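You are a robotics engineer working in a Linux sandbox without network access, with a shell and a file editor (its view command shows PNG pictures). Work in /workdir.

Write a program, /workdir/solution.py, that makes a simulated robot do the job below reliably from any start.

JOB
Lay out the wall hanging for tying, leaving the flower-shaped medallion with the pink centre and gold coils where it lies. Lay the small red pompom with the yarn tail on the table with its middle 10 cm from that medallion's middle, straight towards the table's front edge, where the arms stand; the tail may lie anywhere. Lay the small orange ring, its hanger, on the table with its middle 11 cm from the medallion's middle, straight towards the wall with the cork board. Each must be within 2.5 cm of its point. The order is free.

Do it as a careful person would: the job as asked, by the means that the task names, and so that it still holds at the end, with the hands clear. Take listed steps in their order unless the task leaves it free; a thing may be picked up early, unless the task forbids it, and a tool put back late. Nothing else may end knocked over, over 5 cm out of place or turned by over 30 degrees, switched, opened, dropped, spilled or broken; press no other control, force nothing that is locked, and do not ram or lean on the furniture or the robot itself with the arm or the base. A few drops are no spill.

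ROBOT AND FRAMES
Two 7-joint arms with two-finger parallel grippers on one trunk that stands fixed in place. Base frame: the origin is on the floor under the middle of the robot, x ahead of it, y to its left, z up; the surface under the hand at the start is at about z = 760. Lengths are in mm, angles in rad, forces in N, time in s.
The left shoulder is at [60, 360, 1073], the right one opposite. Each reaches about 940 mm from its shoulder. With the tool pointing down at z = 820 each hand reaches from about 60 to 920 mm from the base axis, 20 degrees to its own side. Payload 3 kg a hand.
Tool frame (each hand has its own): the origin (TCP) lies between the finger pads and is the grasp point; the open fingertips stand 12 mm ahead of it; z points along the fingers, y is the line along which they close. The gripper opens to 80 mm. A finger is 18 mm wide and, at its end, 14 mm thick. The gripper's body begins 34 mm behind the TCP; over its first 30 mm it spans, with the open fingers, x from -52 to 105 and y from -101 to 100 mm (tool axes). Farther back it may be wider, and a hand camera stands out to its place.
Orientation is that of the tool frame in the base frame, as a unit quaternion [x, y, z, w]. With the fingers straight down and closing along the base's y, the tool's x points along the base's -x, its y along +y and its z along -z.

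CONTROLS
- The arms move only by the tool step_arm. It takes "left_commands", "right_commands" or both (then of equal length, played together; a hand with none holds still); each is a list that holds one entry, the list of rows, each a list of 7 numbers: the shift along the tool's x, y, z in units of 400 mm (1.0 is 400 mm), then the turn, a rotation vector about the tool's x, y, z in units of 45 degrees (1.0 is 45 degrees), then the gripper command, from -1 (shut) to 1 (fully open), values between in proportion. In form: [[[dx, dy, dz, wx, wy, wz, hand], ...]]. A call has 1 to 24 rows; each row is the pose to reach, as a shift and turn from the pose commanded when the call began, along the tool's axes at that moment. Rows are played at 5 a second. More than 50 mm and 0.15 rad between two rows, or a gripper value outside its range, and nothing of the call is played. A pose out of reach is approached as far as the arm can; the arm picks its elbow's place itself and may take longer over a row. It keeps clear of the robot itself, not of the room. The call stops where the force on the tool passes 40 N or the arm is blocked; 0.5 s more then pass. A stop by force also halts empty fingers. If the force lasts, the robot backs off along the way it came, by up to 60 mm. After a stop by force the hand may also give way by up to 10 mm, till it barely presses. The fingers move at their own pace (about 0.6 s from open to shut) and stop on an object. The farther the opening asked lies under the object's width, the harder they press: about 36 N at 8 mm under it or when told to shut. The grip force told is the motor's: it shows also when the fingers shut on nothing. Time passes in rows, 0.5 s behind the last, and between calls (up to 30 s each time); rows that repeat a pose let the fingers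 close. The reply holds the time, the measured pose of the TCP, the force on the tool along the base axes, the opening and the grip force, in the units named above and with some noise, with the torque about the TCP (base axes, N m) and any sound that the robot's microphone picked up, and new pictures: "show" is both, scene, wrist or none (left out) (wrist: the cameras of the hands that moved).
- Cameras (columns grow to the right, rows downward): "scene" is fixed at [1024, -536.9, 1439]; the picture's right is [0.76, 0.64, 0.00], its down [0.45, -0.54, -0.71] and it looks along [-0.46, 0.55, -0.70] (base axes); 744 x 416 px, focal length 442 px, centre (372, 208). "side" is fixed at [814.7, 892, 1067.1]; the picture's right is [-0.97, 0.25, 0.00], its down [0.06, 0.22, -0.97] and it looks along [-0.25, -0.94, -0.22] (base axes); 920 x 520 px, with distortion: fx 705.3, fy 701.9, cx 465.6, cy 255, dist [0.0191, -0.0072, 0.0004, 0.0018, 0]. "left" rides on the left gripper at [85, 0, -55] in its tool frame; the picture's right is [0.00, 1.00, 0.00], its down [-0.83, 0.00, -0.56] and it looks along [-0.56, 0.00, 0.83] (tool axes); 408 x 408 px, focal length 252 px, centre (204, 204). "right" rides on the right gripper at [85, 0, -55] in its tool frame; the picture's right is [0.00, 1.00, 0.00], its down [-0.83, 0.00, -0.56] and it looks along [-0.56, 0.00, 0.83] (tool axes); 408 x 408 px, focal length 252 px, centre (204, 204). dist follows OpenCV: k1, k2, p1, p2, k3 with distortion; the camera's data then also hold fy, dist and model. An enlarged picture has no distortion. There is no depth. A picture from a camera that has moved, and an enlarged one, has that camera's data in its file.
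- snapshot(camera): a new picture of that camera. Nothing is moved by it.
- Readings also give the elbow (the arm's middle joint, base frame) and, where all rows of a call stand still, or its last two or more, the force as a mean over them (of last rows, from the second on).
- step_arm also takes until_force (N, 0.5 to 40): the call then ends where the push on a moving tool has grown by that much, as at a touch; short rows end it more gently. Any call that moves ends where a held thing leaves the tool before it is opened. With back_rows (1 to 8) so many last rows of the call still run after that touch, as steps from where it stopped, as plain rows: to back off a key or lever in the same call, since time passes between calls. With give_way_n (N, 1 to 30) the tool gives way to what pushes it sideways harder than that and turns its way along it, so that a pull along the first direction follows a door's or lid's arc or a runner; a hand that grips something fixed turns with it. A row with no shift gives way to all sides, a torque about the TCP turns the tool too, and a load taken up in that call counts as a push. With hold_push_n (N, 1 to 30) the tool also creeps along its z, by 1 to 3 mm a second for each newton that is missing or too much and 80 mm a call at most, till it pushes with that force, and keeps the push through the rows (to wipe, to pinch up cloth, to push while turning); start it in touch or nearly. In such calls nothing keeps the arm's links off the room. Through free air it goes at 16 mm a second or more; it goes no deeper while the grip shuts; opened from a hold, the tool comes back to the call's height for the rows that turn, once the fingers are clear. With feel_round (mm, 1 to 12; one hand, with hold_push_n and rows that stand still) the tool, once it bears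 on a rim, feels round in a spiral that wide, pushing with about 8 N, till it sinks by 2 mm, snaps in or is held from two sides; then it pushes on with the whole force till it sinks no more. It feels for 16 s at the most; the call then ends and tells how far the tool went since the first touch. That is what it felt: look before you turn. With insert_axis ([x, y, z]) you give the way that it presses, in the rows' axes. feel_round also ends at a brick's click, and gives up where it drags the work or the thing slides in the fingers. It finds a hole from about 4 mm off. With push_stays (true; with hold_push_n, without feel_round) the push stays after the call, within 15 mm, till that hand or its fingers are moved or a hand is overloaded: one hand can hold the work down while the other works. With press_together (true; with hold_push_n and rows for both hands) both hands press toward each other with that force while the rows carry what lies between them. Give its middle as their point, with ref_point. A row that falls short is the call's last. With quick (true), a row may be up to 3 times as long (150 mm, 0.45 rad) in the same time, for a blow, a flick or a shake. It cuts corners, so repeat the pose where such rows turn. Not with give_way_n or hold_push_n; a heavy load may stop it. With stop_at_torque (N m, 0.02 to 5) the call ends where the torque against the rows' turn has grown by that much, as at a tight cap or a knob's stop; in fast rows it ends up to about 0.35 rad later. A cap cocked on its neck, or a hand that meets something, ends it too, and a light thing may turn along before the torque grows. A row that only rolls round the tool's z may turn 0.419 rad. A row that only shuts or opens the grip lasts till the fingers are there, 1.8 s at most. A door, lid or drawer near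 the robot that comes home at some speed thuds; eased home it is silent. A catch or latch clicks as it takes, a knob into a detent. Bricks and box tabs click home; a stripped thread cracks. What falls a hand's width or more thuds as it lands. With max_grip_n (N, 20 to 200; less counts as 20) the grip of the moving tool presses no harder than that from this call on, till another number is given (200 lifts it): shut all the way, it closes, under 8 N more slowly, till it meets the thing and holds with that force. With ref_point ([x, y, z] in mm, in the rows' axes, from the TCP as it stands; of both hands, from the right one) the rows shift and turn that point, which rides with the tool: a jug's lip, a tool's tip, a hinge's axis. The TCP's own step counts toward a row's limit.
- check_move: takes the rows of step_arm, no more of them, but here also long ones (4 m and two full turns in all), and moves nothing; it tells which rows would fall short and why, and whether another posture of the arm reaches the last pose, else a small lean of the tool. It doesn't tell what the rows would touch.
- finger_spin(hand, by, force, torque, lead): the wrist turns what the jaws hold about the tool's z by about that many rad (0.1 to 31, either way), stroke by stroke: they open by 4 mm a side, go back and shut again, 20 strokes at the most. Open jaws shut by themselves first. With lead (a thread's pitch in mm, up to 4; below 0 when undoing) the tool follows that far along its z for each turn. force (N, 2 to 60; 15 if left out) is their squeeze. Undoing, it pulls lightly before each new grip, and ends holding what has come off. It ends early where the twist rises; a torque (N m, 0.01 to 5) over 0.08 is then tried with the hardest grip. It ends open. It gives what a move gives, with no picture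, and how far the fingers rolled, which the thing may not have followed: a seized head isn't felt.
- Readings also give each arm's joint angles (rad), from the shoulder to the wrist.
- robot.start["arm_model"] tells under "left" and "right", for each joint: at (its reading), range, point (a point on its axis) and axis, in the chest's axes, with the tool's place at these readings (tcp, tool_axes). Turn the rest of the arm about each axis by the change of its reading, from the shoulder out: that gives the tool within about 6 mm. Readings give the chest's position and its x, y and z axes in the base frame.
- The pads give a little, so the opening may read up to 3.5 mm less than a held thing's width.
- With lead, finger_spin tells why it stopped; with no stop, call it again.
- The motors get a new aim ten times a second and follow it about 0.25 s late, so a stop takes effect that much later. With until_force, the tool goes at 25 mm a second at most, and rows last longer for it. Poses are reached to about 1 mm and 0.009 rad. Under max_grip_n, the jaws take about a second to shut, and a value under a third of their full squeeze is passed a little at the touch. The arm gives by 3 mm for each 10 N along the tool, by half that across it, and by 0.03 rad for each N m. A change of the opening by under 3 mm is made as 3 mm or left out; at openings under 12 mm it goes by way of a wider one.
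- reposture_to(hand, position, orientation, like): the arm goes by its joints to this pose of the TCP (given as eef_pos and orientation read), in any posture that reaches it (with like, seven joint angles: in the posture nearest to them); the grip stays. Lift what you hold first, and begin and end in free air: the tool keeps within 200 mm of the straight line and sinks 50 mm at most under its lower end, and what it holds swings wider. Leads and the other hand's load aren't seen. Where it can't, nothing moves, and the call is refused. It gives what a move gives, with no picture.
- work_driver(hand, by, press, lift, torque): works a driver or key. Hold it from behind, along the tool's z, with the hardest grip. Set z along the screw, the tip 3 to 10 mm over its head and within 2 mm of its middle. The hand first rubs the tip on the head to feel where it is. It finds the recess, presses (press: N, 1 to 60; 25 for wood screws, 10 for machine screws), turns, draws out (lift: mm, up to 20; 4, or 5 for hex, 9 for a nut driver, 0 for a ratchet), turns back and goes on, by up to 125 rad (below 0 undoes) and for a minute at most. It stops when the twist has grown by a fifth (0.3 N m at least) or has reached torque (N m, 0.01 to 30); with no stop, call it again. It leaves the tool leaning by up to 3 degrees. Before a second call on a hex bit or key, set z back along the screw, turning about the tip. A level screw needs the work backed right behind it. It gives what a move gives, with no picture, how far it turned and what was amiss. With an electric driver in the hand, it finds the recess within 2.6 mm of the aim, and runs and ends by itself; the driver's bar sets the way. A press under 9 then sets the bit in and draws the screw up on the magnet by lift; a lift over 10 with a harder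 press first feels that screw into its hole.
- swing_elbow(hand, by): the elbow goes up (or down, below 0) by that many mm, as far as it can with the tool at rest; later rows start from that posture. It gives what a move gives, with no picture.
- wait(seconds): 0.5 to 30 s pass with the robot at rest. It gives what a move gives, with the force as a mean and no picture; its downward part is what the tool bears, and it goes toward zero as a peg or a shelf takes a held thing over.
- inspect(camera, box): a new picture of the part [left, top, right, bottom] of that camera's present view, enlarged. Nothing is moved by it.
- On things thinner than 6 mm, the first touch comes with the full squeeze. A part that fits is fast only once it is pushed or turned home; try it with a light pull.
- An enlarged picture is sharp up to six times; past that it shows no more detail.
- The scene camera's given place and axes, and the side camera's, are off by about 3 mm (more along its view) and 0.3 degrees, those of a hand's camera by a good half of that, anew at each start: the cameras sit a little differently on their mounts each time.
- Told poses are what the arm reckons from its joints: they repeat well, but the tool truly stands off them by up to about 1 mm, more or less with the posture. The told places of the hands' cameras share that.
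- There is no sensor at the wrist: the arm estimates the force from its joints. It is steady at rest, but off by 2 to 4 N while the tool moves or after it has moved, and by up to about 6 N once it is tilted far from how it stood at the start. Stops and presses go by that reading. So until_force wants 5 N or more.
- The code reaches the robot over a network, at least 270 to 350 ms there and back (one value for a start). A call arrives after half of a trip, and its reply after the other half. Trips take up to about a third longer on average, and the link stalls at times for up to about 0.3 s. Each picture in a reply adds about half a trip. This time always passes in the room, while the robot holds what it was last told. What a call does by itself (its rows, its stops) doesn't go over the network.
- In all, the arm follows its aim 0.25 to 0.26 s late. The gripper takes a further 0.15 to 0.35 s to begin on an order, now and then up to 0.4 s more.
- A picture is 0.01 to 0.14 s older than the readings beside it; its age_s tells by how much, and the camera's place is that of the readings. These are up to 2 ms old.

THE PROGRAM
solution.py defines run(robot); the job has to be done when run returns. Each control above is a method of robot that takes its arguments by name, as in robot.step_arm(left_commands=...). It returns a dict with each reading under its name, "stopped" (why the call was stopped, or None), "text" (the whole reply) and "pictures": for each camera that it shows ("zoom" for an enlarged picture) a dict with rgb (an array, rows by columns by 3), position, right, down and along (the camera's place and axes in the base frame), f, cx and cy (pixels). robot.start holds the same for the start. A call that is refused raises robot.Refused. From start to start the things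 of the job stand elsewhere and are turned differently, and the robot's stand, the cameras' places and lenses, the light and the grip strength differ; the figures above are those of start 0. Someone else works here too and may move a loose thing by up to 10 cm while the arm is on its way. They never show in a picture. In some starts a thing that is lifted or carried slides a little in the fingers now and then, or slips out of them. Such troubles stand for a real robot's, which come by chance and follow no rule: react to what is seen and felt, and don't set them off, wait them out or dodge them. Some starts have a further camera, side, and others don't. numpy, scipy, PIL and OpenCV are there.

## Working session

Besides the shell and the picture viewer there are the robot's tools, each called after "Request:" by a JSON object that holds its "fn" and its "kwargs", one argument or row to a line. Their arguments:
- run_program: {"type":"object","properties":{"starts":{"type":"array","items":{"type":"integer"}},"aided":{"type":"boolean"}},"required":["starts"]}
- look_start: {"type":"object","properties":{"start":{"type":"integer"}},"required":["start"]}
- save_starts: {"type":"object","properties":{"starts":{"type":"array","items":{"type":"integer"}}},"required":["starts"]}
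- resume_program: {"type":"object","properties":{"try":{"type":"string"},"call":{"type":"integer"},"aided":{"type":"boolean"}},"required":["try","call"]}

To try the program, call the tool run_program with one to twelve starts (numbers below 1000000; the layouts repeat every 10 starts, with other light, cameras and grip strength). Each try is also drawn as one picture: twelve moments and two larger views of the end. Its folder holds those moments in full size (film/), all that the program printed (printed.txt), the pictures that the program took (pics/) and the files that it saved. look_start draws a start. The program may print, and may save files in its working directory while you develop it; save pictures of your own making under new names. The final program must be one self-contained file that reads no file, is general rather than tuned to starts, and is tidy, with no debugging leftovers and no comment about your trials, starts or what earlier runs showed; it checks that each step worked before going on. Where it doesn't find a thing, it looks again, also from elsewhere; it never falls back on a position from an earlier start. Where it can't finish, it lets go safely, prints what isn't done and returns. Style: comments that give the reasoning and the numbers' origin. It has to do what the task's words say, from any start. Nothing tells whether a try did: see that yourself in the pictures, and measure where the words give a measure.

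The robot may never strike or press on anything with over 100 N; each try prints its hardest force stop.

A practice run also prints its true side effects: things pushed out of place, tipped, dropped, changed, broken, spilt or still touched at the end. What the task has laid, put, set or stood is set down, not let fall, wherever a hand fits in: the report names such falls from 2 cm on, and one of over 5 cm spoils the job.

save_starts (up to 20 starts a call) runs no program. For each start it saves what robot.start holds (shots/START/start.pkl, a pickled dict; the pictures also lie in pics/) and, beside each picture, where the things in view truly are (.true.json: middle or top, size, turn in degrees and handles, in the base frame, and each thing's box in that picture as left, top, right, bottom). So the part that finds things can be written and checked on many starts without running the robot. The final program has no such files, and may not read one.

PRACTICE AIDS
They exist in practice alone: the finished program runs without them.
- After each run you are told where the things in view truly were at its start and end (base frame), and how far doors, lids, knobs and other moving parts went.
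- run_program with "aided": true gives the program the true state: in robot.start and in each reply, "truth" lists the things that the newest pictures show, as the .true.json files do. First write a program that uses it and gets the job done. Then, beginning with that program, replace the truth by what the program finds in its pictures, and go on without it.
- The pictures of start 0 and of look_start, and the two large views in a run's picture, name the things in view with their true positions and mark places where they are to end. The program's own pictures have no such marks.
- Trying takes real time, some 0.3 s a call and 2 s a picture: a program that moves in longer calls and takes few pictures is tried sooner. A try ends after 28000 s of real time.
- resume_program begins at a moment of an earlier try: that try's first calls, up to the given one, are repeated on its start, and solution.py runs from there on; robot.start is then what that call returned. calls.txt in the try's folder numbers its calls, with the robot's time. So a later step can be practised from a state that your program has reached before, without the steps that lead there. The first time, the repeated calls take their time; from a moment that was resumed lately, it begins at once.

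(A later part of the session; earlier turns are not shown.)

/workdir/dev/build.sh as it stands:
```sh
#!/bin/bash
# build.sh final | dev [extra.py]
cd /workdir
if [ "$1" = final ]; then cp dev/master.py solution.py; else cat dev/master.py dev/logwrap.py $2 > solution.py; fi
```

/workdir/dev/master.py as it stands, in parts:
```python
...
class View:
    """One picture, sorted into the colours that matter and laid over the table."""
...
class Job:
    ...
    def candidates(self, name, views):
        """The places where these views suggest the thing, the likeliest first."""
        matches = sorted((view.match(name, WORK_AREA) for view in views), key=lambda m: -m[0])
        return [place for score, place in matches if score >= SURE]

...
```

Request:
{"fn": "run_program", "kwargs": {
  "starts": [120,126,129,122,124]
}}

```text
start 120: the program ran to its end; ended at 168 s after 52 calls; force stops 0; side effects: none; picture: runs/012_start120/film.png
truly, at the start (base frame, mm): pompom middle [654.0, 16.0, 775.0]; craft table top [705.0, 50.0, 760.0], turned -90.0 degrees; craft ring middle [575.0, -229.0, 764.0], turned -20.0 degrees; half-made medallion middle [621.0, -345.0, 765.0], turned -90.0 degrees; plain paper coil middle [575.0, 430.0, 764.0], turned 62.0 degrees; plain paper coil middle [630.0, 440.0, 764.0], turned -20.0 degrees; red yarn tail middle [696.0, 155.0, 765.0]; bangle medallion middle [729.0, 185.0, 765.0], turned -90.0 degrees; glass bangle middle [750.0, -310.0, 762.0], turned -25.0 degrees; plain paper coil middle [695.0, 455.0, 764.0], turned 3.0 degrees; plain paper coil middle [605.0, 485.0, 764.0], turned -157.0 degrees; gold paper coil middle [585.0, -425.0, 764.0], turned -10.0 degrees; plain paper coil middle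 [680.0, 498.0, 764.0], turned -24.0 degrees; glue gun switch middle [750.0, -516.0, 844.0], slid to 0.0 (shut 0.0, open 7.0); plain paper coil middle [730.0, 490.0, 764.0], turned -3.0 degrees; gold paper coil middle [605.0, -465.0, 764.0], turned -42.0 degrees
truly, at the end (base frame, mm): pompom middle [630.0, 182.0, 776.0]; craft table top [705.0, 50.0, 760.0], turned -90.0 degrees; craft ring middle [841.0, 186.0, 764.0], turned -42.0 degrees; red yarn tail middle [682.0, 186.0, 765.0]; bangle medallion middle [729.0, 185.0, 765.0], turned -90.0 degrees; plain paper coil middle [630.0, 440.0, 764.0], turned -20.0 degrees; plain paper coil middle [575.0, 430.0, 764.0], turned 62.0 degrees; yellow yarn tail middle [913.0, 233.0, 762.0]; plain paper coil middle [695.0, 455.0, 764.0], turned 3.0 degrees; pompom middle [934.0, 125.0, 774.0]; plain paper coil middle [605.0, 485.0, 764.0], turned -157.0 degrees; gold paper coil middle [605.0, -465.0, 764.0], turned -42.0 degrees; gold paper coil middle [585.0, -425.0, 764.0], turned -10.0 degrees; plain paper coil middle [680.0, 498.0, 764.0], turned -24.0 degrees; plain paper coil middle [730.0, 490.0, 764.0], turned -3.0 degrees; pompom middle [951.0, 49.0, 776.0]
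truly, parts that move: glue gun switch slides from 0 (shut) to 7 (open) mm: 0 at the start, 0 to 0 on the way, 0 at the end; hot glue stick slides from 0 (shut) to 55 (open) mm: 0 at the start, 0 to 0 on the way, 0 at the end
---- scenario set ----
The pompom lies 3 mm from its point.
The pompom lies 3 mm from its point.
The pompom lies 3 mm from its point.
The ring lies 1 mm from its point.
Done: the pompom and the ring lie on their points.

start 126: the program ran to its end; ended at 105 s after 35 calls; force stops 0; side effects: none; picture: runs/012_start126/film.png
truly, at the start (base frame, mm): pompom middle [604.0, 66.0, 775.0]; craft table top [655.0, 100.0, 760.0], turned -90.0 degrees; craft ring middle [479.0, -141.0, 764.0], turned -56.0 degrees; red yarn tail middle [646.0, 205.0, 765.0]; plain paper coil middle [525.0, 480.0, 764.0], turned 62.0 degrees; bangle medallion middle [680.0, 235.0, 765.0], turned -90.0 degrees; half-made medallion middle [571.0, -295.0, 765.0], turned -90.0 degrees; glass bangle middle [700.0, -260.0, 762.0], turned -25.0 degrees; plain paper coil middle [580.0, 490.0, 764.0], turned -20.0 degrees; plain paper coil middle [555.0, 535.0, 764.0], turned -157.0 degrees; gold paper coil middle [535.0, -375.0, 764.0], turned -10.0 degrees; plain paper coil middle [645.0, 505.0, 764.0], turned 3.0 degrees; card disc middle [785.0, -275.0, 760.0], turned -90.0 degrees; gold paper coil middle [555.0, -415.0, 764.0], turned -42.0 degrees; yarn trimming middle [760.0, 41.0, 761.0], turned -90.0 degrees; plain paper coil middle [630.0, 548.0, 764.0], turned -24.0 degrees
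truly, at the end (base frame, mm): pompom middle [578.0, 231.0, 776.0]; craft table top [655.0, 100.0, 760.0], turned -90.0 degrees; craft ring middle [790.0, 235.0, 764.0], turned -72.0 degrees; red yarn tail middle [633.0, 236.0, 765.0]; bangle medallion middle [680.0, 235.0, 765.0], turned -90.0 degrees; yarn trimming middle [760.0, 41.0, 761.0], turned -90.0 degrees; plain paper coil middle [580.0, 490.0, 764.0], turned -20.0 degrees; plain paper coil middle [525.0, 480.0, 764.0], turned 62.0 degrees; yellow yarn tail middle [864.0, 283.0, 762.0]; plain paper coil middle [645.0, 505.0, 764.0], turned 3.0 degrees; pompom middle [884.0, 175.0, 774.0]; gold paper coil middle [555.0, -415.0, 764.0], turned -42.0 degrees; plain paper coil middle [555.0, 535.0, 764.0], turned -157.0 degrees; hot glue stick middle [700.0, -547.0, 864.0], slid to 0.0 (shut 0.0, open 55.0); gold paper coil middle [535.0, -375.0, 764.0], turned -10.0 degrees; plain paper coil middle [630.0, 548.0, 764.0], turned -24.0 degrees
truly, parts that move: hot glue stick slides from 0 (shut) to 55 (open) mm: 0 at the start, 0 to 0 on the way, 0 at the end; glue gun switch slides from 0 (shut) to 7 (open) mm: 0 at the start, 0 to 0 on the way, 0 at the end
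---- scenario set ----
The ring lies 214 mm from its point.
A finger met something beside the ring.
The ring lies 1 mm from its point.
The pompom lies 4 mm from its point.
The ring lies 0 mm from its point.
Done: the pompom and the ring lie on their points.

start 129: the program ran to its end; ended at 171 s after 56 calls; force stops 0; side effects: none; picture: runs/012_start129/film.png
truly, at the start (base frame, mm): pompom middle [604.0, 66.0, 775.0]; craft table top [655.0, 100.0, 760.0], turned -90.0 degrees; craft ring middle [540.0, -87.0, 764.0], turned -37.0 degrees; plain paper coil middle [525.0, 480.0, 764.0], turned 62.0 degrees; red yarn tail middle [646.0, 205.0, 765.0]; bangle medallion middle [680.0, 235.0, 765.0], turned -90.0 degrees; plain paper coil middle [580.0, 490.0, 764.0], turned -20.0 degrees; plain paper coil middle [555.0, 535.0, 764.0], turned -157.0 degrees; plain paper coil middle [645.0, 505.0, 764.0], turned 3.0 degrees; plain paper coil middle [630.0, 548.0, 764.0], turned -24.0 degrees; plain paper coil middle [680.0, 540.0, 764.0], turned -3.0 degrees; newspaper tube middle [616.0, 602.0, 763.0], turned 0.0 degrees; newspaper tube middle [621.0, 619.0, 763.0], turned 0.0 degrees; half-made medallion middle [571.0, -295.0, 765.0], turned -90.0 degrees; newspaper tube middle [628.0, 637.0, 763.0], turned 0.0 degrees; newspaper tube middle [619.0, 654.0, 763.0], turned 1.0 degrees
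truly, at the end (base frame, mm): pompom middle [576.0, 235.0, 775.0]; craft table top [655.0, 100.0, 760.0], turned -90.0 degrees; craft ring middle [788.0, 233.0, 764.0], turned -48.0 degrees; red yarn tail middle [561.0, 171.0, 762.0]; bangle medallion middle [680.0, 235.0, 765.0], turned -90.0 degrees; plain paper coil middle [525.0, 480.0, 764.0], turned 62.0 degrees; plain paper coil middle [580.0, 490.0, 764.0], turned -20.0 degrees; yellow yarn tail middle [864.0, 283.0, 762.0]; plain paper coil middle [645.0, 505.0, 764.0], turned 3.0 degrees; pompom middle [884.0, 175.0, 774.0]; gold paper coil middle [555.0, -415.0, 764.0], turned -42.0 degrees; plain paper coil middle [555.0, 535.0, 764.0], turned -157.0 degrees; hot glue stick middle [700.0, -547.0, 864.0], slid to 0.0 (shut 0.0, open 55.0); gold paper coil middle [535.0, -375.0, 764.0], turned -10.0 degrees; plain paper coil middle [630.0, 548.0, 764.0], turned -24.0 degrees; plain paper coil middle [680.0, 540.0, 764.0], turned -3.0 degrees
truly, parts that move: glue gun switch slides from 0 (shut) to 7 (open) mm: 0 at the start, 0 to 0 on the way, 0 at the end; hot glue stick slides from 0 (shut) to 55 (open) mm: 0 at the start, 0 to 0 on the way, 0 at the end
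---- scenario set ----
The pompom lies 207 mm from its point.
The ring lies 218 mm from its point.
The ring lies 218 mm from its point.
The ring lies 2 mm from its point.
The pompom lies 6 mm from its point.
The ring lies 1 mm from its point.
Done: the pompom and the ring lie on their points.

start 122: the program ran to its end; ended at 101 s after 33 calls; force stops 0; side effects: none; picture: runs/012_start122/film.png
truly, at the start (base frame, mm): pompom middle [604.0, -34.0, 775.0]; craft table top [655.0, 0.0, 760.0], turned -90.0 degrees; craft ring middle [657.0, -127.0, 764.0], turned 62.0 degrees; plain paper coil middle [525.0, 380.0, 764.0], turned 62.0 degrees; plain paper coil middle [580.0, 390.0, 764.0], turned -20.0 degrees; plain paper coil middle [555.0, 435.0, 764.0], turned -157.0 degrees; plain paper coil middle [645.0, 405.0, 764.0], turned 3.0 degrees; plain paper coil middle [630.0, 448.0, 764.0], turned -23.0 degrees; plain paper coil middle [680.0, 440.0, 764.0], turned -3.0 degrees; newspaper tube middle [616.0, 502.0, 763.0], turned 0.0 degrees; half-made medallion middle [571.0, -395.0, 765.0], turned -90.0 degrees; glass bangle middle [700.0, -360.0, 762.0], turned -25.0 degrees; bangle medallion middle [679.0, 135.0, 765.0], turned -90.0 degrees; yarn trimming middle [687.0, -22.0, 761.0], turned -90.0 degrees; newspaper tube middle [621.0, 520.0, 763.0], turned 0.0 degrees; red yarn tail middle [646.0, 105.0, 765.0]
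truly, at the end (base frame, mm): pompom middle [576.0, 134.0, 775.0]; craft table top [655.0, 0.0, 760.0], turned -90.0 degrees; craft ring middle [789.0, 135.0, 764.0], turned -3.0 degrees; red yarn tail middle [632.0, 140.0, 765.0]; bangle medallion middle [679.0, 135.0, 765.0], turned -90.0 degrees; yarn trimming middle [687.0, -22.0, 761.0], turned -90.0 degrees; yarn trimming middle [803.0, 16.0, 761.0], turned -90.0 degrees; plain paper coil middle [580.0, 390.0, 764.0], turned -20.0 degrees; plain paper coil middle [525.0, 380.0, 764.0], turned 62.0 degrees; gold paper coil middle [535.0, -475.0, 764.0], turned -10.0 degrees; gold paper coil middle [555.0, -515.0, 764.0], turned -42.0 degrees; yellow yarn tail middle [863.0, 183.0, 762.0]; pompom middle [884.0, 75.0, 774.0]; glue gun switch middle [700.0, -566.0, 844.0], slid to 0.0 (shut 0.0, open 7.0); hot glue stick middle [700.0, -646.0, 864.0], slid to 0.0 (shut 0.0, open 55.0); half-made medallion middle [571.0, -395.0, 765.0], turned -90.0 degrees
truly, parts that move: glue gun switch slides from 0 (shut) to 7 (open) mm: 0 at the start, 0 to 0 on the way, 0 at the end; hot glue stick slides from 0 (shut) to 55 (open) mm: 0 at the start, 0 to 0 on the way, 0 at the end
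---- scenario set ----
The pompom lies 5 mm from its point.
The pompom lies 5 mm from its point.
The ring lies 1 mm from its point.
Done: the pompom and the ring lie on their points.

start 124: the program ran to its end; ended at 98 s after 33 calls; force stops 0; side effects: none; picture: runs/012_start124/film.png
truly, at the start (base frame, mm): pompom middle [604.0, 66.0, 775.0]; craft table top [655.0, 100.0, 760.0], turned -90.0 degrees; craft ring middle [608.0, -29.0, 764.0], turned -68.0 degrees; half-made medallion middle [571.0, -295.0, 765.0], turned -90.0 degrees; glass bangle middle [700.0, -260.0, 762.0], turned -25.0 degrees; red yarn tail middle [646.0, 205.0, 765.0]; bangle medallion middle [680.0, 235.0, 765.0], turned -90.0 degrees; plain paper coil middle [525.0, 480.0, 764.0], turned 62.0 degrees; card disc middle [785.0, -275.0, 760.0], turned -90.0 degrees; gold paper coil middle [535.0, -375.0, 764.0], turned -10.0 degrees; plain paper coil middle [580.0, 490.0, 764.0], turned -20.0 degrees; gold paper coil middle [555.0, -415.0, 764.0], turned -42.0 degrees; plain paper coil middle [555.0, 535.0, 764.0], turned -157.0 degrees; plain paper coil middle [645.0, 505.0, 764.0], turned 3.0 degrees; card disc middle [875.0, -295.0, 760.0], turned -90.0 degrees; glue gun middle [700.0, -486.0, 815.0], turned -90.0 degrees
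truly, at the end (base frame, mm): pompom middle [582.0, 247.0, 775.0]; craft table top [655.0, 100.0, 760.0], turned -90.0 degrees; craft ring middle [794.0, 247.0, 764.0], turned -68.0 degrees; red yarn tail middle [632.0, 244.0, 765.0]; bangle medallion middle [683.0, 247.0, 765.0], turned -89.0 degrees; plain paper coil middle [580.0, 490.0, 764.0], turned -20.0 degrees; plain paper coil middle [525.0, 480.0, 764.0], turned 62.0 degrees; plain paper coil middle [645.0, 505.0, 764.0], turned 3.0 degrees; yellow yarn tail middle [864.0, 283.0, 762.0]; pompom middle [884.0, 175.0, 774.0]; plain paper coil middle [555.0, 535.0, 764.0], turned -157.0 degrees; gold paper coil middle [555.0, -415.0, 764.0], turned -42.0 degrees; plain paper coil middle [630.0, 548.0, 764.0], turned -24.0 degrees; plain paper coil middle [680.0, 540.0, 764.0], turned -3.0 degrees; hot glue stick middle [700.0, -547.0, 864.0], slid to 0.0 (shut 0.0, open 55.0); gold paper coil middle [535.0, -375.0, 764.0], turned -10.0 degrees
truly, parts that move: hot glue stick slides from 0 (shut) to 55 (open) mm: 0 at the start, 0 to 0 on the way, 0 at the end
---- scenario set ----
The pompom lies 129 mm from its point.
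The pompom lies 1 mm from its point.
The pompom lies 1 mm from its point.
The ring lies 1 mm from its point.
Done: the pompom and the ring lie on their points.
```

```bash
cd /workdir && cat runs/012_start124/log.txt | cut -c1-160; cat runs/012_start120/log.txt | cut -c1-160
```

```text
  1 t   6.8 r 18 [390.3, -559.4, 1032.2] yaw -31 lean 0.2 F[-1.8, 0.1, -0.1] w80.1    
  2 t   9.3 l  8 [599.2, 236.2, 941.9] yaw -0 lean 0.0 F[-3.3, 0.3, 1.4] w80.1  wrist  
  3 t  12.0 l  8 [608.1, 67.1, 881.7] yaw -28 lean 0.3 F[-2.6, -0.7, 1.4] w80.1  wrist  
  4 t  14.7 l  8 [604.0, 66.9, 817.7] yaw -58 lean 0.3 F[-1.5, 0.3, 1.3] w58.0  wrist  
  5 t  18.5 l 14 [605.5, 66.4, 775.8] yaw -58 lean 0.4 F[-1.3, -0.6, -0.3] w58.0 U   
  6 t  22.4 l  3 [605.5, 66.4, 776.1] yaw -58 lean 0.4 F[-1.1, -0.5, -0.1] w6.4    
  7 t  24.2 l  5 [605.5, 66.2, 796.1] yaw -58 lean 0.3 F[-2.2, 0.2, 0.3] w6.4    
  8 t  27.1 l 10 [660.1, 143.9, 796.2] yaw -20 lean 0.3 F[-2.1, -1.9, -0.1] w6.4    
  9 t  29.4 l  7 [659.7, 143.2, 777.2] yaw -20 lean 0.3 F[-0.9, -0.8, 0.8] w6.4 U   
 10 t  31.3 l  3 [659.8, 143.6, 777.1] yaw -20 lean 0.2 F[-2.1, -1.2, 3.0] w52.4    
 11 t  34.0 l  9 [659.6, 143.1, 881.9] yaw -20 lean 0.3 F[-2.3, 0.5, 0.5] w52.4    
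    >> ---- scenario set ----
 12 t  38.5 l  6 [599.6, 235.7, 942.0] yaw 0 lean 0.0 F[-1.3, -2.7, -0.8] w80.1  wrist  
    >> The pompom lies 129 mm from its point.
 13 t  40.8 l  6 [660.2, 143.5, 882.0] yaw -20 lean 0.3 F[-1.3, 0.6, -0.1] w80.1  wrist  
 14 t  44.2 l  9 [660.6, 143.7, 816.9] yaw -56 lean 0.5 F[-2.1, -0.3, 1.2] w57.1  wrist  
 15 t  48.0 l 14 [660.9, 141.3, 776.1] yaw -56 lean 0.2 F[-2.0, -1.5, -0.4] w57.1 U   
 16 t  52.2 l  3 [660.7, 141.4, 776.4] yaw -56 lean 0.2 F[-1.2, -0.9, 0.6] w6.7    
 17 t  53.8 l  4 [660.4, 142.0, 795.8] yaw -56 lean 0.3 F[-1.7, -0.2, -1.9] w6.7    
 18 t  57.5 l 14 [583.4, 246.5, 796.6] yaw 0 lean 0.3 F[0.1, -1.7, -0.1] w6.7    
 19 t  59.7 l  7 [583.3, 246.9, 776.5] yaw 0 lean 0.4 F[-0.4, -2.3, 1.3] w6.7 U   
 20 t  61.9 l  3 [583.3, 246.8, 776.5] yaw 0 lean 0.4 F[-0.6, -2.3, 1.1] w52.4    
 21 t  64.6 l  9 [582.9, 247.3, 881.8] yaw 0 lean 0.2 F[-1.4, -0.3, -1.3] w52.4    
 22 t  66.3 l  4 [602.7, 246.9, 942.3] yaw 0 lean 0.2 F[-3.1, -0.9, -0.5] w80.1  wrist  
    >> The pompom lies 1 mm from its point.
 23 t  69.8 l 12 [610.0, -29.1, 882.4] yaw -35 lean 0.3 F[-1.2, -1.6, -1.1] w80.1  wrist  
 24 t  72.7 l  9 [608.1, -28.7, 816.2] yaw 1 lean 0.3 F[0.0, 0.5, 0.5] w65.8  wrist  
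 25 t  76.8 l 15 [607.5, -28.9, 773.0] yaw 0 lean 0.4 F[-3.2, -0.6, 0.2] w65.8 U   
 26 t  79.3 l  3 [607.5, -28.9, 773.1] yaw 0 lean 0.4 F[-3.3, -0.2, 0.2] w47.9    
 27 t  81.0 l  4 [607.3, -28.9, 793.1] yaw 0 lean 0.4 F[-1.6, -0.5, -1.0] w47.9    
 28 t  84.7 l 14 [700.2, 110.9, 791.9] yaw 1 lean 0.3 F[-2.7, -2.5, -1.0] w47.9    
 29 t  88.4 l 14 [793.3, 246.6, 792.3] yaw -0 lean 0.4 F[-3.6, -1.4, 0.1] w47.9    
 30 t  90.7 l  7 [793.1, 246.4, 774.3] yaw -0 lean 0.2 F[-2.0, -0.4, 0.5] w47.9 U   
 31 t  92.5 l  3 [793.1, 246.4, 774.4] yaw -0 lean 0.2 F[-2.0, -0.4, 0.6] w57.1    
 32 t  95.3 l 10 [792.9, 245.8, 881.8] yaw 0 lean 0.4 F[-2.7, -1.9, 0.1] w57.1    
 33 t  98.0 l  9 [603.9, 246.7, 942.6] yaw -0 lean 0.4 F[1.2, -1.0, -1.2] w80.1  wrist  
    >> The pompom lies 1 mm from its point.
    >> The ring lies 1 mm from its point.
    >> Done: the pompom and the ring lie on their points.
  1 t   6.4 r 16 [389.4, -559.9, 1032.1] yaw -31 lean 0.1 F[-0.8, -0.3, 0.9] w80.0    
  2 t   8.8 l  8 [650.1, 186.3, 942.0] yaw -0 lean 0.1 F[0.3, -1.2, 2.1] w80.0  wrist  
  3 t  13.7 l 19 [390.3, 560.2, 1031.5] yaw 31 lean 0.2 F[-1.5, -0.2, 0.3] w80.0    
  4 t  17.9 r 17 [582.4, -224.1, 882.3] yaw 15 lean 0.3 F[-2.4, -0.7, 1.2] w80.0  wrist  
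  5 t  19.9 r  5 [574.7, -228.8, 817.0] yaw -4 lean 0.3 F[-0.3, -0.6, -0.5] w65.9  wrist  
  6 t  23.9 r 15 [574.9, -228.9, 773.5] yaw -4 lean 0.3 F[-1.5, 1.3, -0.2] w65.9 U   
  7 t  26.1 r  3 [575.0, -229.2, 772.7] yaw -4 lean 0.3 F[-1.0, 1.5, 0.0] w48.1    
  8 t  27.9 r  5 [575.0, -228.6, 792.8] yaw -4 lean 0.3 F[-2.3, -0.8, -0.3] w48.1    
  9 t  30.3 r  8 [659.8, -260.1, 793.3] yaw 9 lean 0.2 F[-3.2, -0.6, 1.1] w48.1    
 10 t  32.5 r  7 [659.9, -260.0, 773.9] yaw 9 lean 0.2 F[-1.4, -0.3, 2.0] w48.1 U   
 11 t  34.3 r  3 [660.0, -259.9, 773.7] yaw 9 lean 0.2 F[-1.8, -0.1, 1.5] w57.2    
 12 t  37.1 r 10 [659.7, -260.4, 882.4] yaw 9 lean 0.2 F[-0.7, 0.8, 0.0] w57.2    
    >> ---- scenario set ----
 13 t  43.8 r 18 [390.6, -559.1, 1032.6] yaw -31 lean 0.1 F[-1.0, -0.5, -0.5] w80.0    
 14 t  48.4 l 19 [651.8, 188.4, 940.5] yaw 0 lean 0.3 F[0.0, -0.1, 1.5] w80.0  wrist  
 15 t  51.1 l  8 [661.3, 22.8, 881.7] yaw -29 lean 0.2 F[-1.1, -0.7, 1.8] w80.0  wrist  
 16 t  53.6 l  8 [654.8, 16.9, 817.5] yaw -60 lean 0.1 F[0.7, -1.3, 1.3] w58.0  wrist  
 17 t  57.4 l 14 [654.1, 17.1, 776.0] yaw -60 lean 0.1 F[-0.5, -1.0, 0.8] w58.0 U   
 18 t  61.0 l  3 [654.0, 17.2, 776.3] yaw -60 lean 0.3 F[-0.3, -0.9, 0.8] w6.3    
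 19 t  62.6 l  4 [654.3, 17.4, 795.6] yaw -60 lean 0.4 F[-0.6, -0.5, -0.2] w6.3    
 20 t  66.4 l 15 [630.0, 186.3, 796.7] yaw -0 lean 0.1 F[-0.6, -1.3, 0.6] w6.3    
 21 t  68.6 l  7 [629.8, 185.7, 776.5] yaw -0 lean 0.1 F[-1.6, -1.3, 0.9] w6.5 U   
 22 t  70.8 l  3 [629.8, 185.6, 776.7] yaw -0 lean 0.1 F[-1.6, -1.4, 0.4] w52.1    
 23 t  73.4 l  9 [629.7, 185.2, 882.4] yaw -0 lean 0.1 F[-0.6, -0.5, 1.4] w52.1    
 24 t  75.0 l  4 [650.2, 186.1, 942.1] yaw -0 lean 0.5 F[-1.0, -1.4, 0.9] w80.0  wrist  
    >> The pompom lies 3 mm from its point.
 25 t  79.4 l 17 [583.6, -225.0, 882.4] yaw -48 lean 0.1 F[0.0, -0.9, 0.7] w80.0  wrist  
 26 t  83.8 l 17 [485.0, 166.9, 956.9] yaw -8 lean 0.1 F[-0.9, -1.3, 0.8] w80.0    
 27 t  88.0 l 17 [390.5, 560.6, 1031.1] yaw 31 lean 0.1 F[-0.4, -0.9, 0.6] w80.0    
 28 t  92.3 r 18 [658.8, -258.5, 881.5] yaw 10 lean 0.3 F[-2.7, -0.8, 0.2] w80.0  wrist  
 29 t  96.2 r 14 [478.7, -0.9, 942.9] yaw 0 lean 0.4 F[-0.8, -1.9, -1.5] w80.0  wrist  
 30 t  99.9 r 14 [660.2, -259.4, 881.6] yaw 9 lean 0.3 F[-2.2, 0.6, 1.2] w80.0  wrist  
 31 t 102.8 r  7 [659.3, -259.6, 817.1] yaw 34 lean 0.3 F[-1.4, -0.5, 0.6] w65.0  wrist  
 32 t 106.8 r 15 [660.1, -259.6, 772.7] yaw 34 lean 0.2 F[-1.0, 1.1, -0.4] w65.0 U   
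 33 t 109.0 r  3 [660.1, -259.7, 772.8] yaw 34 lean 0.2 F[-1.0, 1.0, -0.4] w48.1    
 34 t 110.8 r  5 [660.3, -259.3, 792.6] yaw 34 lean 0.2 F[-1.8, 0.9, -0.4] w48.1    
 35 t 114.2 r 13 [569.4, -129.6, 793.1] yaw 17 lean 0.0 F[-0.8, 0.3, 2.1] w48.1    
 36 t 117.6 r 13 [480.3, -0.3, 792.7] yaw -0 lean 0.4 F[-1.1, -1.8, -0.9] w48.1    
 37 t 119.8 r  7 [480.6, -0.0, 774.2] yaw -0 lean 0.3 F[-3.1, -0.8, 1.5] w48.1 U   
 38 t 121.5 r  3 [480.5, -0.2, 774.2] yaw -0 lean 0.5 F[-2.6, -0.6, 2.2] w57.2    
 39 t 124.3 r 10 [480.3, 0.2, 882.1] yaw -0 lean 0.3 F[-3.2, -1.2, 1.3] w57.2    
 40 t 129.9 r 24 [392.7, -559.8, 1033.0] yaw -31 lean 0.1 F[-0.6, 0.6, -1.3] w80.0    
 41 t 134.5 l 19 [649.7, 185.7, 942.3] yaw 0 lean 0.3 F[-0.2, -0.6, 0.2] w80.0  wrist  
    >> The pompom lies 3 mm from its point.
 42 t 137.8 l 11 [479.4, 0.6, 882.4] yaw -41 lean 0.3 F[0.4, -1.6, 0.1] w80.0  wrist  
 43 t 141.0 l 11 [480.0, 0.8, 816.7] yaw 1 lean 0.3 F[-0.5, -1.3, 0.9] w65.7  wrist  
 44 t 145.0 l 15 [479.4, -0.1, 773.1] yaw 1 lean 0.4 F[-0.8, -1.2, 1.8] w65.7 U   
 45 t 147.4 l  3 [479.5, -0.1, 773.2] yaw 1 lean 0.4 F[-0.8, -1.1, 1.7] w47.9    
 46 t 149.0 l  4 [479.2, -0.5, 792.3] yaw 1 lean 0.3 F[-0.9, -1.6, 0.7] w47.9    
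 47 t 153.6 l 18 [673.6, 99.0, 792.3] yaw 1 lean 0.6 F[-0.4, -1.5, -0.3] w47.9    
 48 t 157.9 l 18 [840.0, 186.2, 794.3] yaw -0 lean 2.8 F[0.3, -1.2, 0.7] w47.9    
 49 t 160.3 l  8 [839.9, 185.6, 773.9] yaw -0 lean 2.6 F[0.7, -1.3, 0.1] w47.9 U   
 50 t 161.9 l  3 [839.9, 185.6, 774.0] yaw -0 lean 2.6 F[0.6, -1.3, 0.2] w56.8    
 51 t 164.7 l 10 [840.0, 186.0, 882.4] yaw -0 lean 1.8 F[-0.1, -0.4, -0.6] w56.8    
 52 t 167.3 l  9 [649.4, 185.9, 941.9] yaw 0 lean 0.2 F[0.2, -0.3, 0.9] w79.8  wrist  
    >> The pompom lies 3 mm from its point.
    >> The ring lies 1 mm from its point.
    >> Done: the pompom and the ring lie on their points.
```

View /workdir/runs/012_start124/film.png

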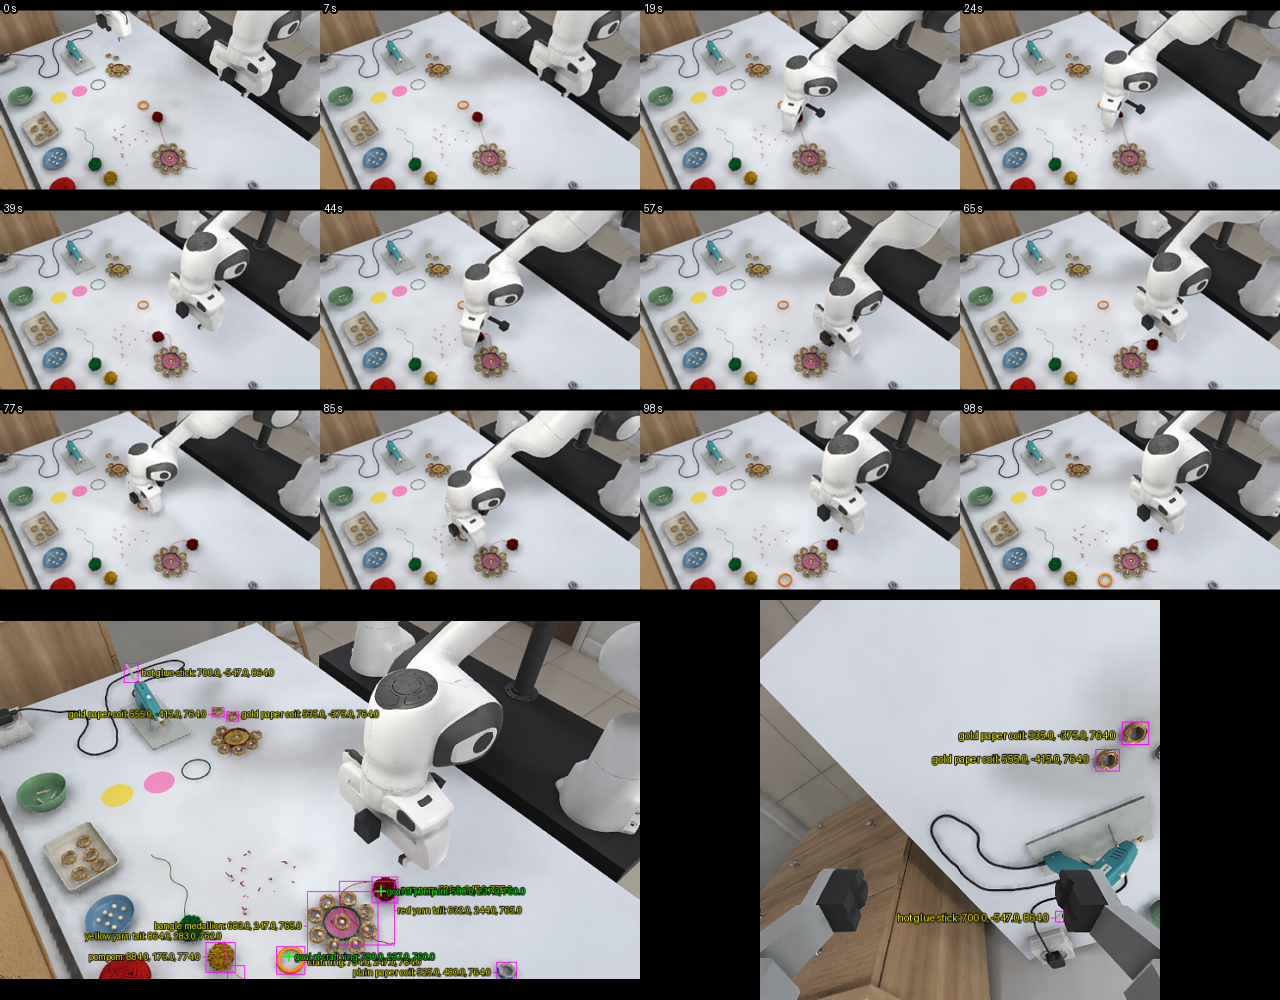

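```bash
cd /workdir && cat > dev/s2.py <<'EOF'


_do = Job.do
STATE = {}
def do(self):
    views = self.views(self.robot.start)
    r = self.candidates("ring", views)[0]
    L = min({0:(575,-229),1:(663,33),2:(657,-127),3:(485,103),4:(608,-29),5:(621,-61),6:(479,-141),7:(642,-20),8:(627,10),9:(540,-87)}.items(), key=lambda kv: norm(r - kv[1]))[0]
    print("layout", L)
    if L == 0:
        STATE["drop"] = True
    if L == 1:
        self.table = 768.0
    if L == 2:
        self.table = 750.0
    if L == 3:   # fixed cameras and start pictures useless
        _views = self.views
        def views(reply):
            if reply is self.robot.start or not any(k in reply["pictures"] for k in ("left", "right")):
                return [View({**p, "rgb": p["rgb"] * 0 + 200}, self.table) for p in reply["pictures"].values()]
            return [View(p, self.table) for k, p in reply["pictures"].items() if k in ("left", "right")]
        self.views = views
    if L == 6:
        View._ring = lambda self, grid, height: (0.0, None)
    _do(self)
Job.do = do
_carry = Job.carry
def carry(self, arm, name, target):
    STATE["n"] = 0 if STATE.pop("drop", False) else None
    return _carry(self, arm, name, target)
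Job.carry = carry
def HOOK(name, kw, n, robot):
    if STATE.get("n") is not None:
        STATE["n"] += 1
        if STATE["n"] == 2:
            rows = kw["left_commands"][0]
            for row in rows[5:]:
                row[6] = 0.5
    return kw
EOF
dev/build.sh dev dev/s2.py
```

```text
(no output)
```

Request:
{"fn": "run_program", "kwargs": {
  "starts": [130,131,132,133,136]
}}

```text
start 130: the program ran to its end; ended at 93 s after 32 calls; force stops 0; side effects: none; picture: runs/013_start130/film.png
truly, at the start (base frame, mm): pompom middle [654.0, 16.0, 775.0]; craft table top [705.0, 50.0, 760.0], turned -90.0 degrees; craft ring middle [575.0, -229.0, 764.0], turned -20.0 degrees; red yarn tail middle [696.0, 155.0, 765.0]; half-made medallion middle [621.0, -345.0, 765.0], turned -90.0 degrees; bangle medallion middle [729.0, 185.0, 765.0], turned -90.0 degrees; plain paper coil middle [575.0, 430.0, 764.0], turned 62.0 degrees; glass bangle middle [750.0, -310.0, 762.0], turned -25.0 degrees; plain paper coil middle [630.0, 440.0, 764.0], turned -20.0 degrees; gold paper coil middle [585.0, -425.0, 764.0], turned -10.0 degrees; plain paper coil middle [605.0, 485.0, 764.0], turned -157.0 degrees; gold paper coil middle [605.0, -465.0, 764.0], turned -42.0 degrees; plain paper coil middle [695.0, 455.0, 764.0], turned 3.0 degrees; card disc middle [835.0, -325.0, 760.0], turned -90.0 degrees; plain paper coil middle [680.0, 498.0, 764.0], turned -24.0 degrees
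truly, at the end (base frame, mm): pompom middle [622.0, 183.0, 775.0]; craft table top [705.0, 50.0, 760.0], turned -90.0 degrees; craft ring middle [839.0, 184.0, 764.0], turned -12.0 degrees; red yarn tail middle [685.0, 179.0, 765.0]; bangle medallion middle [729.0, 185.0, 765.0], turned -90.0 degrees; plain paper coil middle [630.0, 440.0, 764.0], turned -20.0 degrees; plain paper coil middle [575.0, 430.0, 764.0], turned 62.0 degrees; yellow yarn tail middle [913.0, 233.0, 762.0]; plain paper coil middle [695.0, 455.0, 764.0], turned 3.0 degrees; pompom middle [934.0, 125.0, 774.0]; plain paper coil middle [605.0, 485.0, 764.0], turned -157.0 degrees; gold paper coil middle [605.0, -465.0, 764.0], turned -42.0 degrees; gold paper coil middle [585.0, -425.0, 764.0], turned -10.0 degrees; plain paper coil middle [680.0, 498.0, 764.0], turned -24.0 degrees; plain paper coil middle [730.0, 490.0, 764.0], turned -3.0 degrees; pompom middle [951.0, 49.0, 776.0]
truly, parts that move: hot glue stick slides from 0 (shut) to 55 (open) mm: 0 at the start, 0 to 0 on the way, 0 at the end; glue gun trigger turns from 0 (shut) to 17 (open) degrees: -0 at the start, -0 to -0 on the way, -0 at the end
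layout 0
The pompom did not get there: it was lost.
The pompom lies 9 mm from its point.
The pompom lies 10 mm from its point.
The ring lies 1 mm from its point.
Done: the pompom and the ring lie on their points.

start 131: the program ran to its end; ended at 125 s after 41 calls; force stops 1, the hardest at 40 N; side effects: none; picture: runs/013_start131/film.png
truly, at the start (base frame, mm): pompom middle [654.0, 116.0, 775.0]; craft table top [705.0, 150.0, 760.0], turned -90.0 degrees; craft ring middle [663.0, 33.0, 764.0], turned 126.0 degrees; half-made medallion middle [621.0, -245.0, 765.0], turned -90.0 degrees; plain paper coil middle [575.0, 530.0, 764.0], turned 62.0 degrees; glass bangle middle [750.0, -210.0, 762.0], turned -25.0 degrees; red yarn tail middle [696.0, 255.0, 765.0]; plain paper coil middle [630.0, 540.0, 764.0], turned -20.0 degrees; bangle medallion middle [730.0, 285.0, 765.0], turned -90.0 degrees; gold paper coil middle [585.0, -325.0, 764.0], turned -10.0 degrees; plain paper coil middle [605.0, 585.0, 764.0], turned -157.0 degrees; card disc middle [835.0, -225.0, 760.0], turned -90.0 degrees; gold paper coil middle [605.0, -365.0, 764.0], turned -42.0 degrees; plain paper coil middle [695.0, 555.0, 764.0], turned 3.0 degrees; plain paper coil middle [680.0, 598.0, 764.0], turned -24.0 degrees; plain paper coil middle [730.0, 590.0, 764.0], turned -3.0 degrees
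truly, at the end (base frame, mm): pompom middle [631.0, 280.0, 776.0]; craft table top [705.0, 150.0, 760.0], turned -90.0 degrees; craft ring middle [835.0, 283.0, 764.0], turned 82.0 degrees; red yarn tail middle [683.0, 287.0, 765.0]; bangle medallion middle [730.0, 285.0, 765.0], turned -90.0 degrees; plain paper coil middle [575.0, 530.0, 764.0], turned 62.0 degrees; plain paper coil middle [630.0, 540.0, 764.0], turned -20.0 degrees; plain paper coil middle [695.0, 555.0, 764.0], turned 3.0 degrees; yellow yarn tail middle [914.0, 333.0, 762.0]; pompom middle [934.0, 225.0, 774.0]; plain paper coil middle [605.0, 585.0, 764.0], turned -157.0 degrees; plain paper coil middle [680.0, 598.0, 764.0], turned -24.0 degrees; plain paper coil middle [730.0, 590.0, 764.0], turned -3.0 degrees; pompom middle [951.0, 149.0, 776.0]; glass bangle middle [992.0, 335.0, 762.0], turned -84.0 degrees; gold paper coil middle [605.0, -365.0, 764.0], turned -42.0 degrees
truly, parts that move: hot glue stick slides from 0 (shut) to 55 (open) mm: 0 at the start, 0 to 0 on the way, 0 at the end
layout 1
The pompom lies 5 mm from its point.
The fingers did not get the ring.
The fingers did not get the ring.
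The pompom lies 5 mm from its point.
The pompom lies 4 mm from its point.
The ring lies 5 mm from its point.
Done: the pompom and the ring lie on their points.

start 132: the program ran to its end; ended at 195 s after 79 calls; force stops 0; side effects: none; picture: runs/013_start132/film.png
truly, at the start (base frame, mm): pompom middle [604.0, -34.0, 775.0]; craft table top [655.0, 0.0, 760.0], turned -90.0 degrees; craft ring middle [657.0, -127.0, 764.0], turned 62.0 degrees; bangle medallion middle [679.0, 135.0, 765.0], turned -90.0 degrees; red yarn tail middle [646.0, 105.0, 765.0]; plain paper coil middle [580.0, 390.0, 764.0], turned -20.0 degrees; plain paper coil middle [525.0, 380.0, 764.0], turned 62.0 degrees; plain paper coil middle [645.0, 405.0, 764.0], turned 3.0 degrees; plain paper coil middle [555.0, 435.0, 764.0], turned -157.0 degrees; plain paper coil middle [630.0, 448.0, 764.0], turned -24.0 degrees; plain paper coil middle [680.0, 440.0, 764.0], turned -3.0 degrees; half-made medallion middle [571.0, -395.0, 765.0], turned -90.0 degrees; newspaper tube middle [616.0, 502.0, 763.0], turned 0.0 degrees; glass bangle middle [700.0, -360.0, 762.0], turned -25.0 degrees; yellow yarn tail middle [863.0, 183.0, 762.0]; newspaper tube middle [621.0, 519.0, 763.0], turned 0.0 degrees
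truly, at the end (base frame, mm): pompom middle [573.0, 133.0, 775.0]; craft table top [655.0, 0.0, 760.0], turned -90.0 degrees; craft ring middle [789.0, 136.0, 764.0], turned 60.0 degrees; red yarn tail middle [636.0, 126.0, 765.0]; bangle medallion middle [679.0, 135.0, 765.0], turned -90.0 degrees; yarn trimming middle [687.0, -22.0, 761.0], turned -90.0 degrees; plain paper coil middle [580.0, 390.0, 764.0], turned -20.0 degrees; gold paper coil middle [535.0, -475.0, 764.0], turned -10.0 degrees; plain paper coil middle [525.0, 380.0, 764.0], turned 62.0 degrees; gold paper coil middle [555.0, -515.0, 764.0], turned -42.0 degrees; yellow yarn tail middle [863.0, 183.0, 762.0]; plain paper coil middle [645.0, 405.0, 764.0], turned 3.0 degrees; pompom middle [884.0, 75.0, 774.0]; plain paper coil middle [555.0, 435.0, 764.0], turned -157.0 degrees; plain paper coil middle [680.0, 440.0, 764.0], turned -3.0 degrees; plain paper coil middle [630.0, 448.0, 764.0], turned -24.0 degrees
layout 2
A finger met something beside the pompom.
The pompom lies 14 mm from its point.
A finger met something beside the pompom.
The pompom lies 18 mm from its point.
A finger met something beside the pompom.
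The pompom lies 33 mm from its point.
A finger met something beside the pompom.
The pompom lies 13 mm from its point.
A finger met something beside the pompom.
The pompom lies 12 mm from its point.
A finger met something beside the pompom.
The pompom lies 12 mm from its point.
A finger met something beside the ring.
The pompom lies 11 mm from its point.
The ring lies 5 mm from its point.
Done: the pompom and the ring lie on their points.

start 133: the program ran to its end; ended at 97 s after 35 calls; force stops 0; side effects: none; picture: runs/013_start133/film.png
truly, at the start (base frame, mm): pompom middle [604.0, 66.0, 775.0]; craft table top [655.0, 100.0, 760.0], turned -90.0 degrees; craft ring middle [485.0, 103.0, 764.0], turned 3.0 degrees; plain paper coil middle [525.0, 480.0, 764.0], turned 62.0 degrees; half-made medallion middle [571.0, -295.0, 765.0], turned -90.0 degrees; red yarn tail middle [646.0, 205.0, 765.0]; plain paper coil middle [580.0, 490.0, 764.0], turned -20.0 degrees; glass bangle middle [700.0, -260.0, 762.0], turned -25.0 degrees; bangle medallion middle [680.0, 235.0, 765.0], turned -90.0 degrees; plain paper coil middle [555.0, 535.0, 764.0], turned -157.0 degrees; plain paper coil middle [645.0, 505.0, 764.0], turned 3.0 degrees; gold paper coil middle [535.0, -375.0, 764.0], turned -10.0 degrees; card disc middle [785.0, -275.0, 760.0], turned -90.0 degrees; plain paper coil middle [630.0, 548.0, 764.0], turned -24.0 degrees; plain paper coil middle [680.0, 540.0, 764.0], turned -3.0 degrees; gold paper coil middle [555.0, -415.0, 764.0], turned -42.0 degrees
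truly, at the end (base frame, mm): pompom middle [579.0, 231.0, 776.0]; craft table top [655.0, 100.0, 760.0], turned -90.0 degrees; craft ring middle [789.0, 237.0, 764.0], turned 4.0 degrees; red yarn tail middle [632.0, 236.0, 765.0]; bangle medallion middle [680.0, 235.0, 765.0], turned -90.0 degrees; yarn trimming middle [687.0, 78.0, 761.0], turned -90.0 degrees; plain paper coil middle [580.0, 490.0, 764.0], turned -20.0 degrees; plain paper coil middle [525.0, 480.0, 764.0], turned 62.0 degrees; yellow yarn tail middle [864.0, 283.0, 762.0]; plain paper coil middle [645.0, 505.0, 764.0], turned 3.0 degrees; pompom middle [884.0, 175.0, 774.0]; gold paper coil middle [555.0, -415.0, 764.0], turned -42.0 degrees; plain paper coil middle [555.0, 535.0, 764.0], turned -157.0 degrees; hot glue stick middle [700.0, -547.0, 864.0], slid to 0.0 (shut 0.0, open 55.0); gold paper coil middle [535.0, -375.0, 764.0], turned -10.0 degrees; plain paper coil middle [630.0, 548.0, 764.0], turned -24.0 degrees
truly, parts that move: hot glue stick slides from 0 (shut) to 55 (open) mm: 0 at the start, 0 to 0 on the way, 0 at the end
layout 3
The pompom lies 2 mm from its point.
The pompom lies 2 mm from its point.
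The ring lies 3 mm from its point.
Done: the pompom and the ring lie on their points.

start 136: the program ran to its end; ended at 72 s after 25 calls; force stops 0; side effects: none; picture: runs/013_start136/film.png
truly, at the start (base frame, mm): pompom middle [604.0, 66.0, 775.0]; craft table top [655.0, 100.0, 760.0], turned -90.0 degrees; craft ring middle [479.0, -141.0, 764.0], turned -56.0 degrees; plain paper coil middle [525.0, 480.0, 764.0], turned 62.0 degrees; plain paper coil middle [580.0, 490.0, 764.0], turned -20.0 degrees; plain paper coil middle [555.0, 535.0, 764.0], turned -157.0 degrees; plain paper coil middle [645.0, 505.0, 764.0], turned 3.0 degrees; plain paper coil middle [630.0, 548.0, 764.0], turned -23.0 degrees; bangle medallion middle [679.0, 235.0, 765.0], turned -90.0 degrees; plain paper coil middle [680.0, 540.0, 764.0], turned -3.0 degrees; red yarn tail middle [646.0, 205.0, 765.0]; glass bangle middle [700.0, -260.0, 762.0], turned -25.0 degrees; newspaper tube middle [616.0, 602.0, 763.0], turned 0.0 degrees; half-made medallion middle [571.0, -295.0, 765.0], turned -90.0 degrees; newspaper tube middle [621.0, 620.0, 763.0], turned 0.0 degrees; card disc middle [785.0, -275.0, 760.0], turned -90.0 degrees
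truly, at the end (base frame, mm): pompom middle [576.0, 229.0, 775.0]; craft table top [655.0, 100.0, 760.0], turned -90.0 degrees; craft ring middle [479.0, -141.0, 764.0], turned -56.0 degrees; gold paper coil middle [535.0, -375.0, 764.0], turned -10.0 degrees; gold paper coil middle [555.0, -415.0, 764.0], turned -42.0 degrees; plain paper coil middle [525.0, 480.0, 764.0], turned 62.0 degrees; half-made medallion middle [571.0, -295.0, 765.0], turned -90.0 degrees; plain paper coil middle [555.0, 535.0, 764.0], turned -157.0 degrees; plain paper coil middle [580.0, 490.0, 764.0], turned -20.0 degrees; newspaper tube middle [616.0, 602.0, 763.0], turned 0.0 degrees; newspaper tube middle [621.0, 620.0, 763.0], turned 0.0 degrees; plain paper coil middle [630.0, 548.0, 764.0], turned -23.0 degrees; glue gun switch middle [700.0, -466.0, 844.0], slid to 0.0 (shut 0.0, open 7.0); newspaper tube middle [619.0, 654.0, 763.0], turned 1.0 degrees; newspaper tube middle [628.0, 637.0, 763.0], turned 0.0 degrees; newspaper tube middle [619.0, 672.0, 763.0], turned 1.0 degrees
truly, parts that move: glue gun switch slides from 0 (shut) to 7 (open) mm: 0 at the start, 0 to 0 on the way, 0 at the end; hot glue stick slides from 0 (shut) to 55 (open) mm: 0 at the start, 0 to 0 on the way, 0 at the end; glue gun trigger turns from 0 (shut) to 17 (open) degrees: -0 at the start, -0 to -0 on the way, -0 at the end
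layout 6
The pompom lies 7 mm from its point.
Not done: the ring (the ring is not to be seen within the arms' reach).
```

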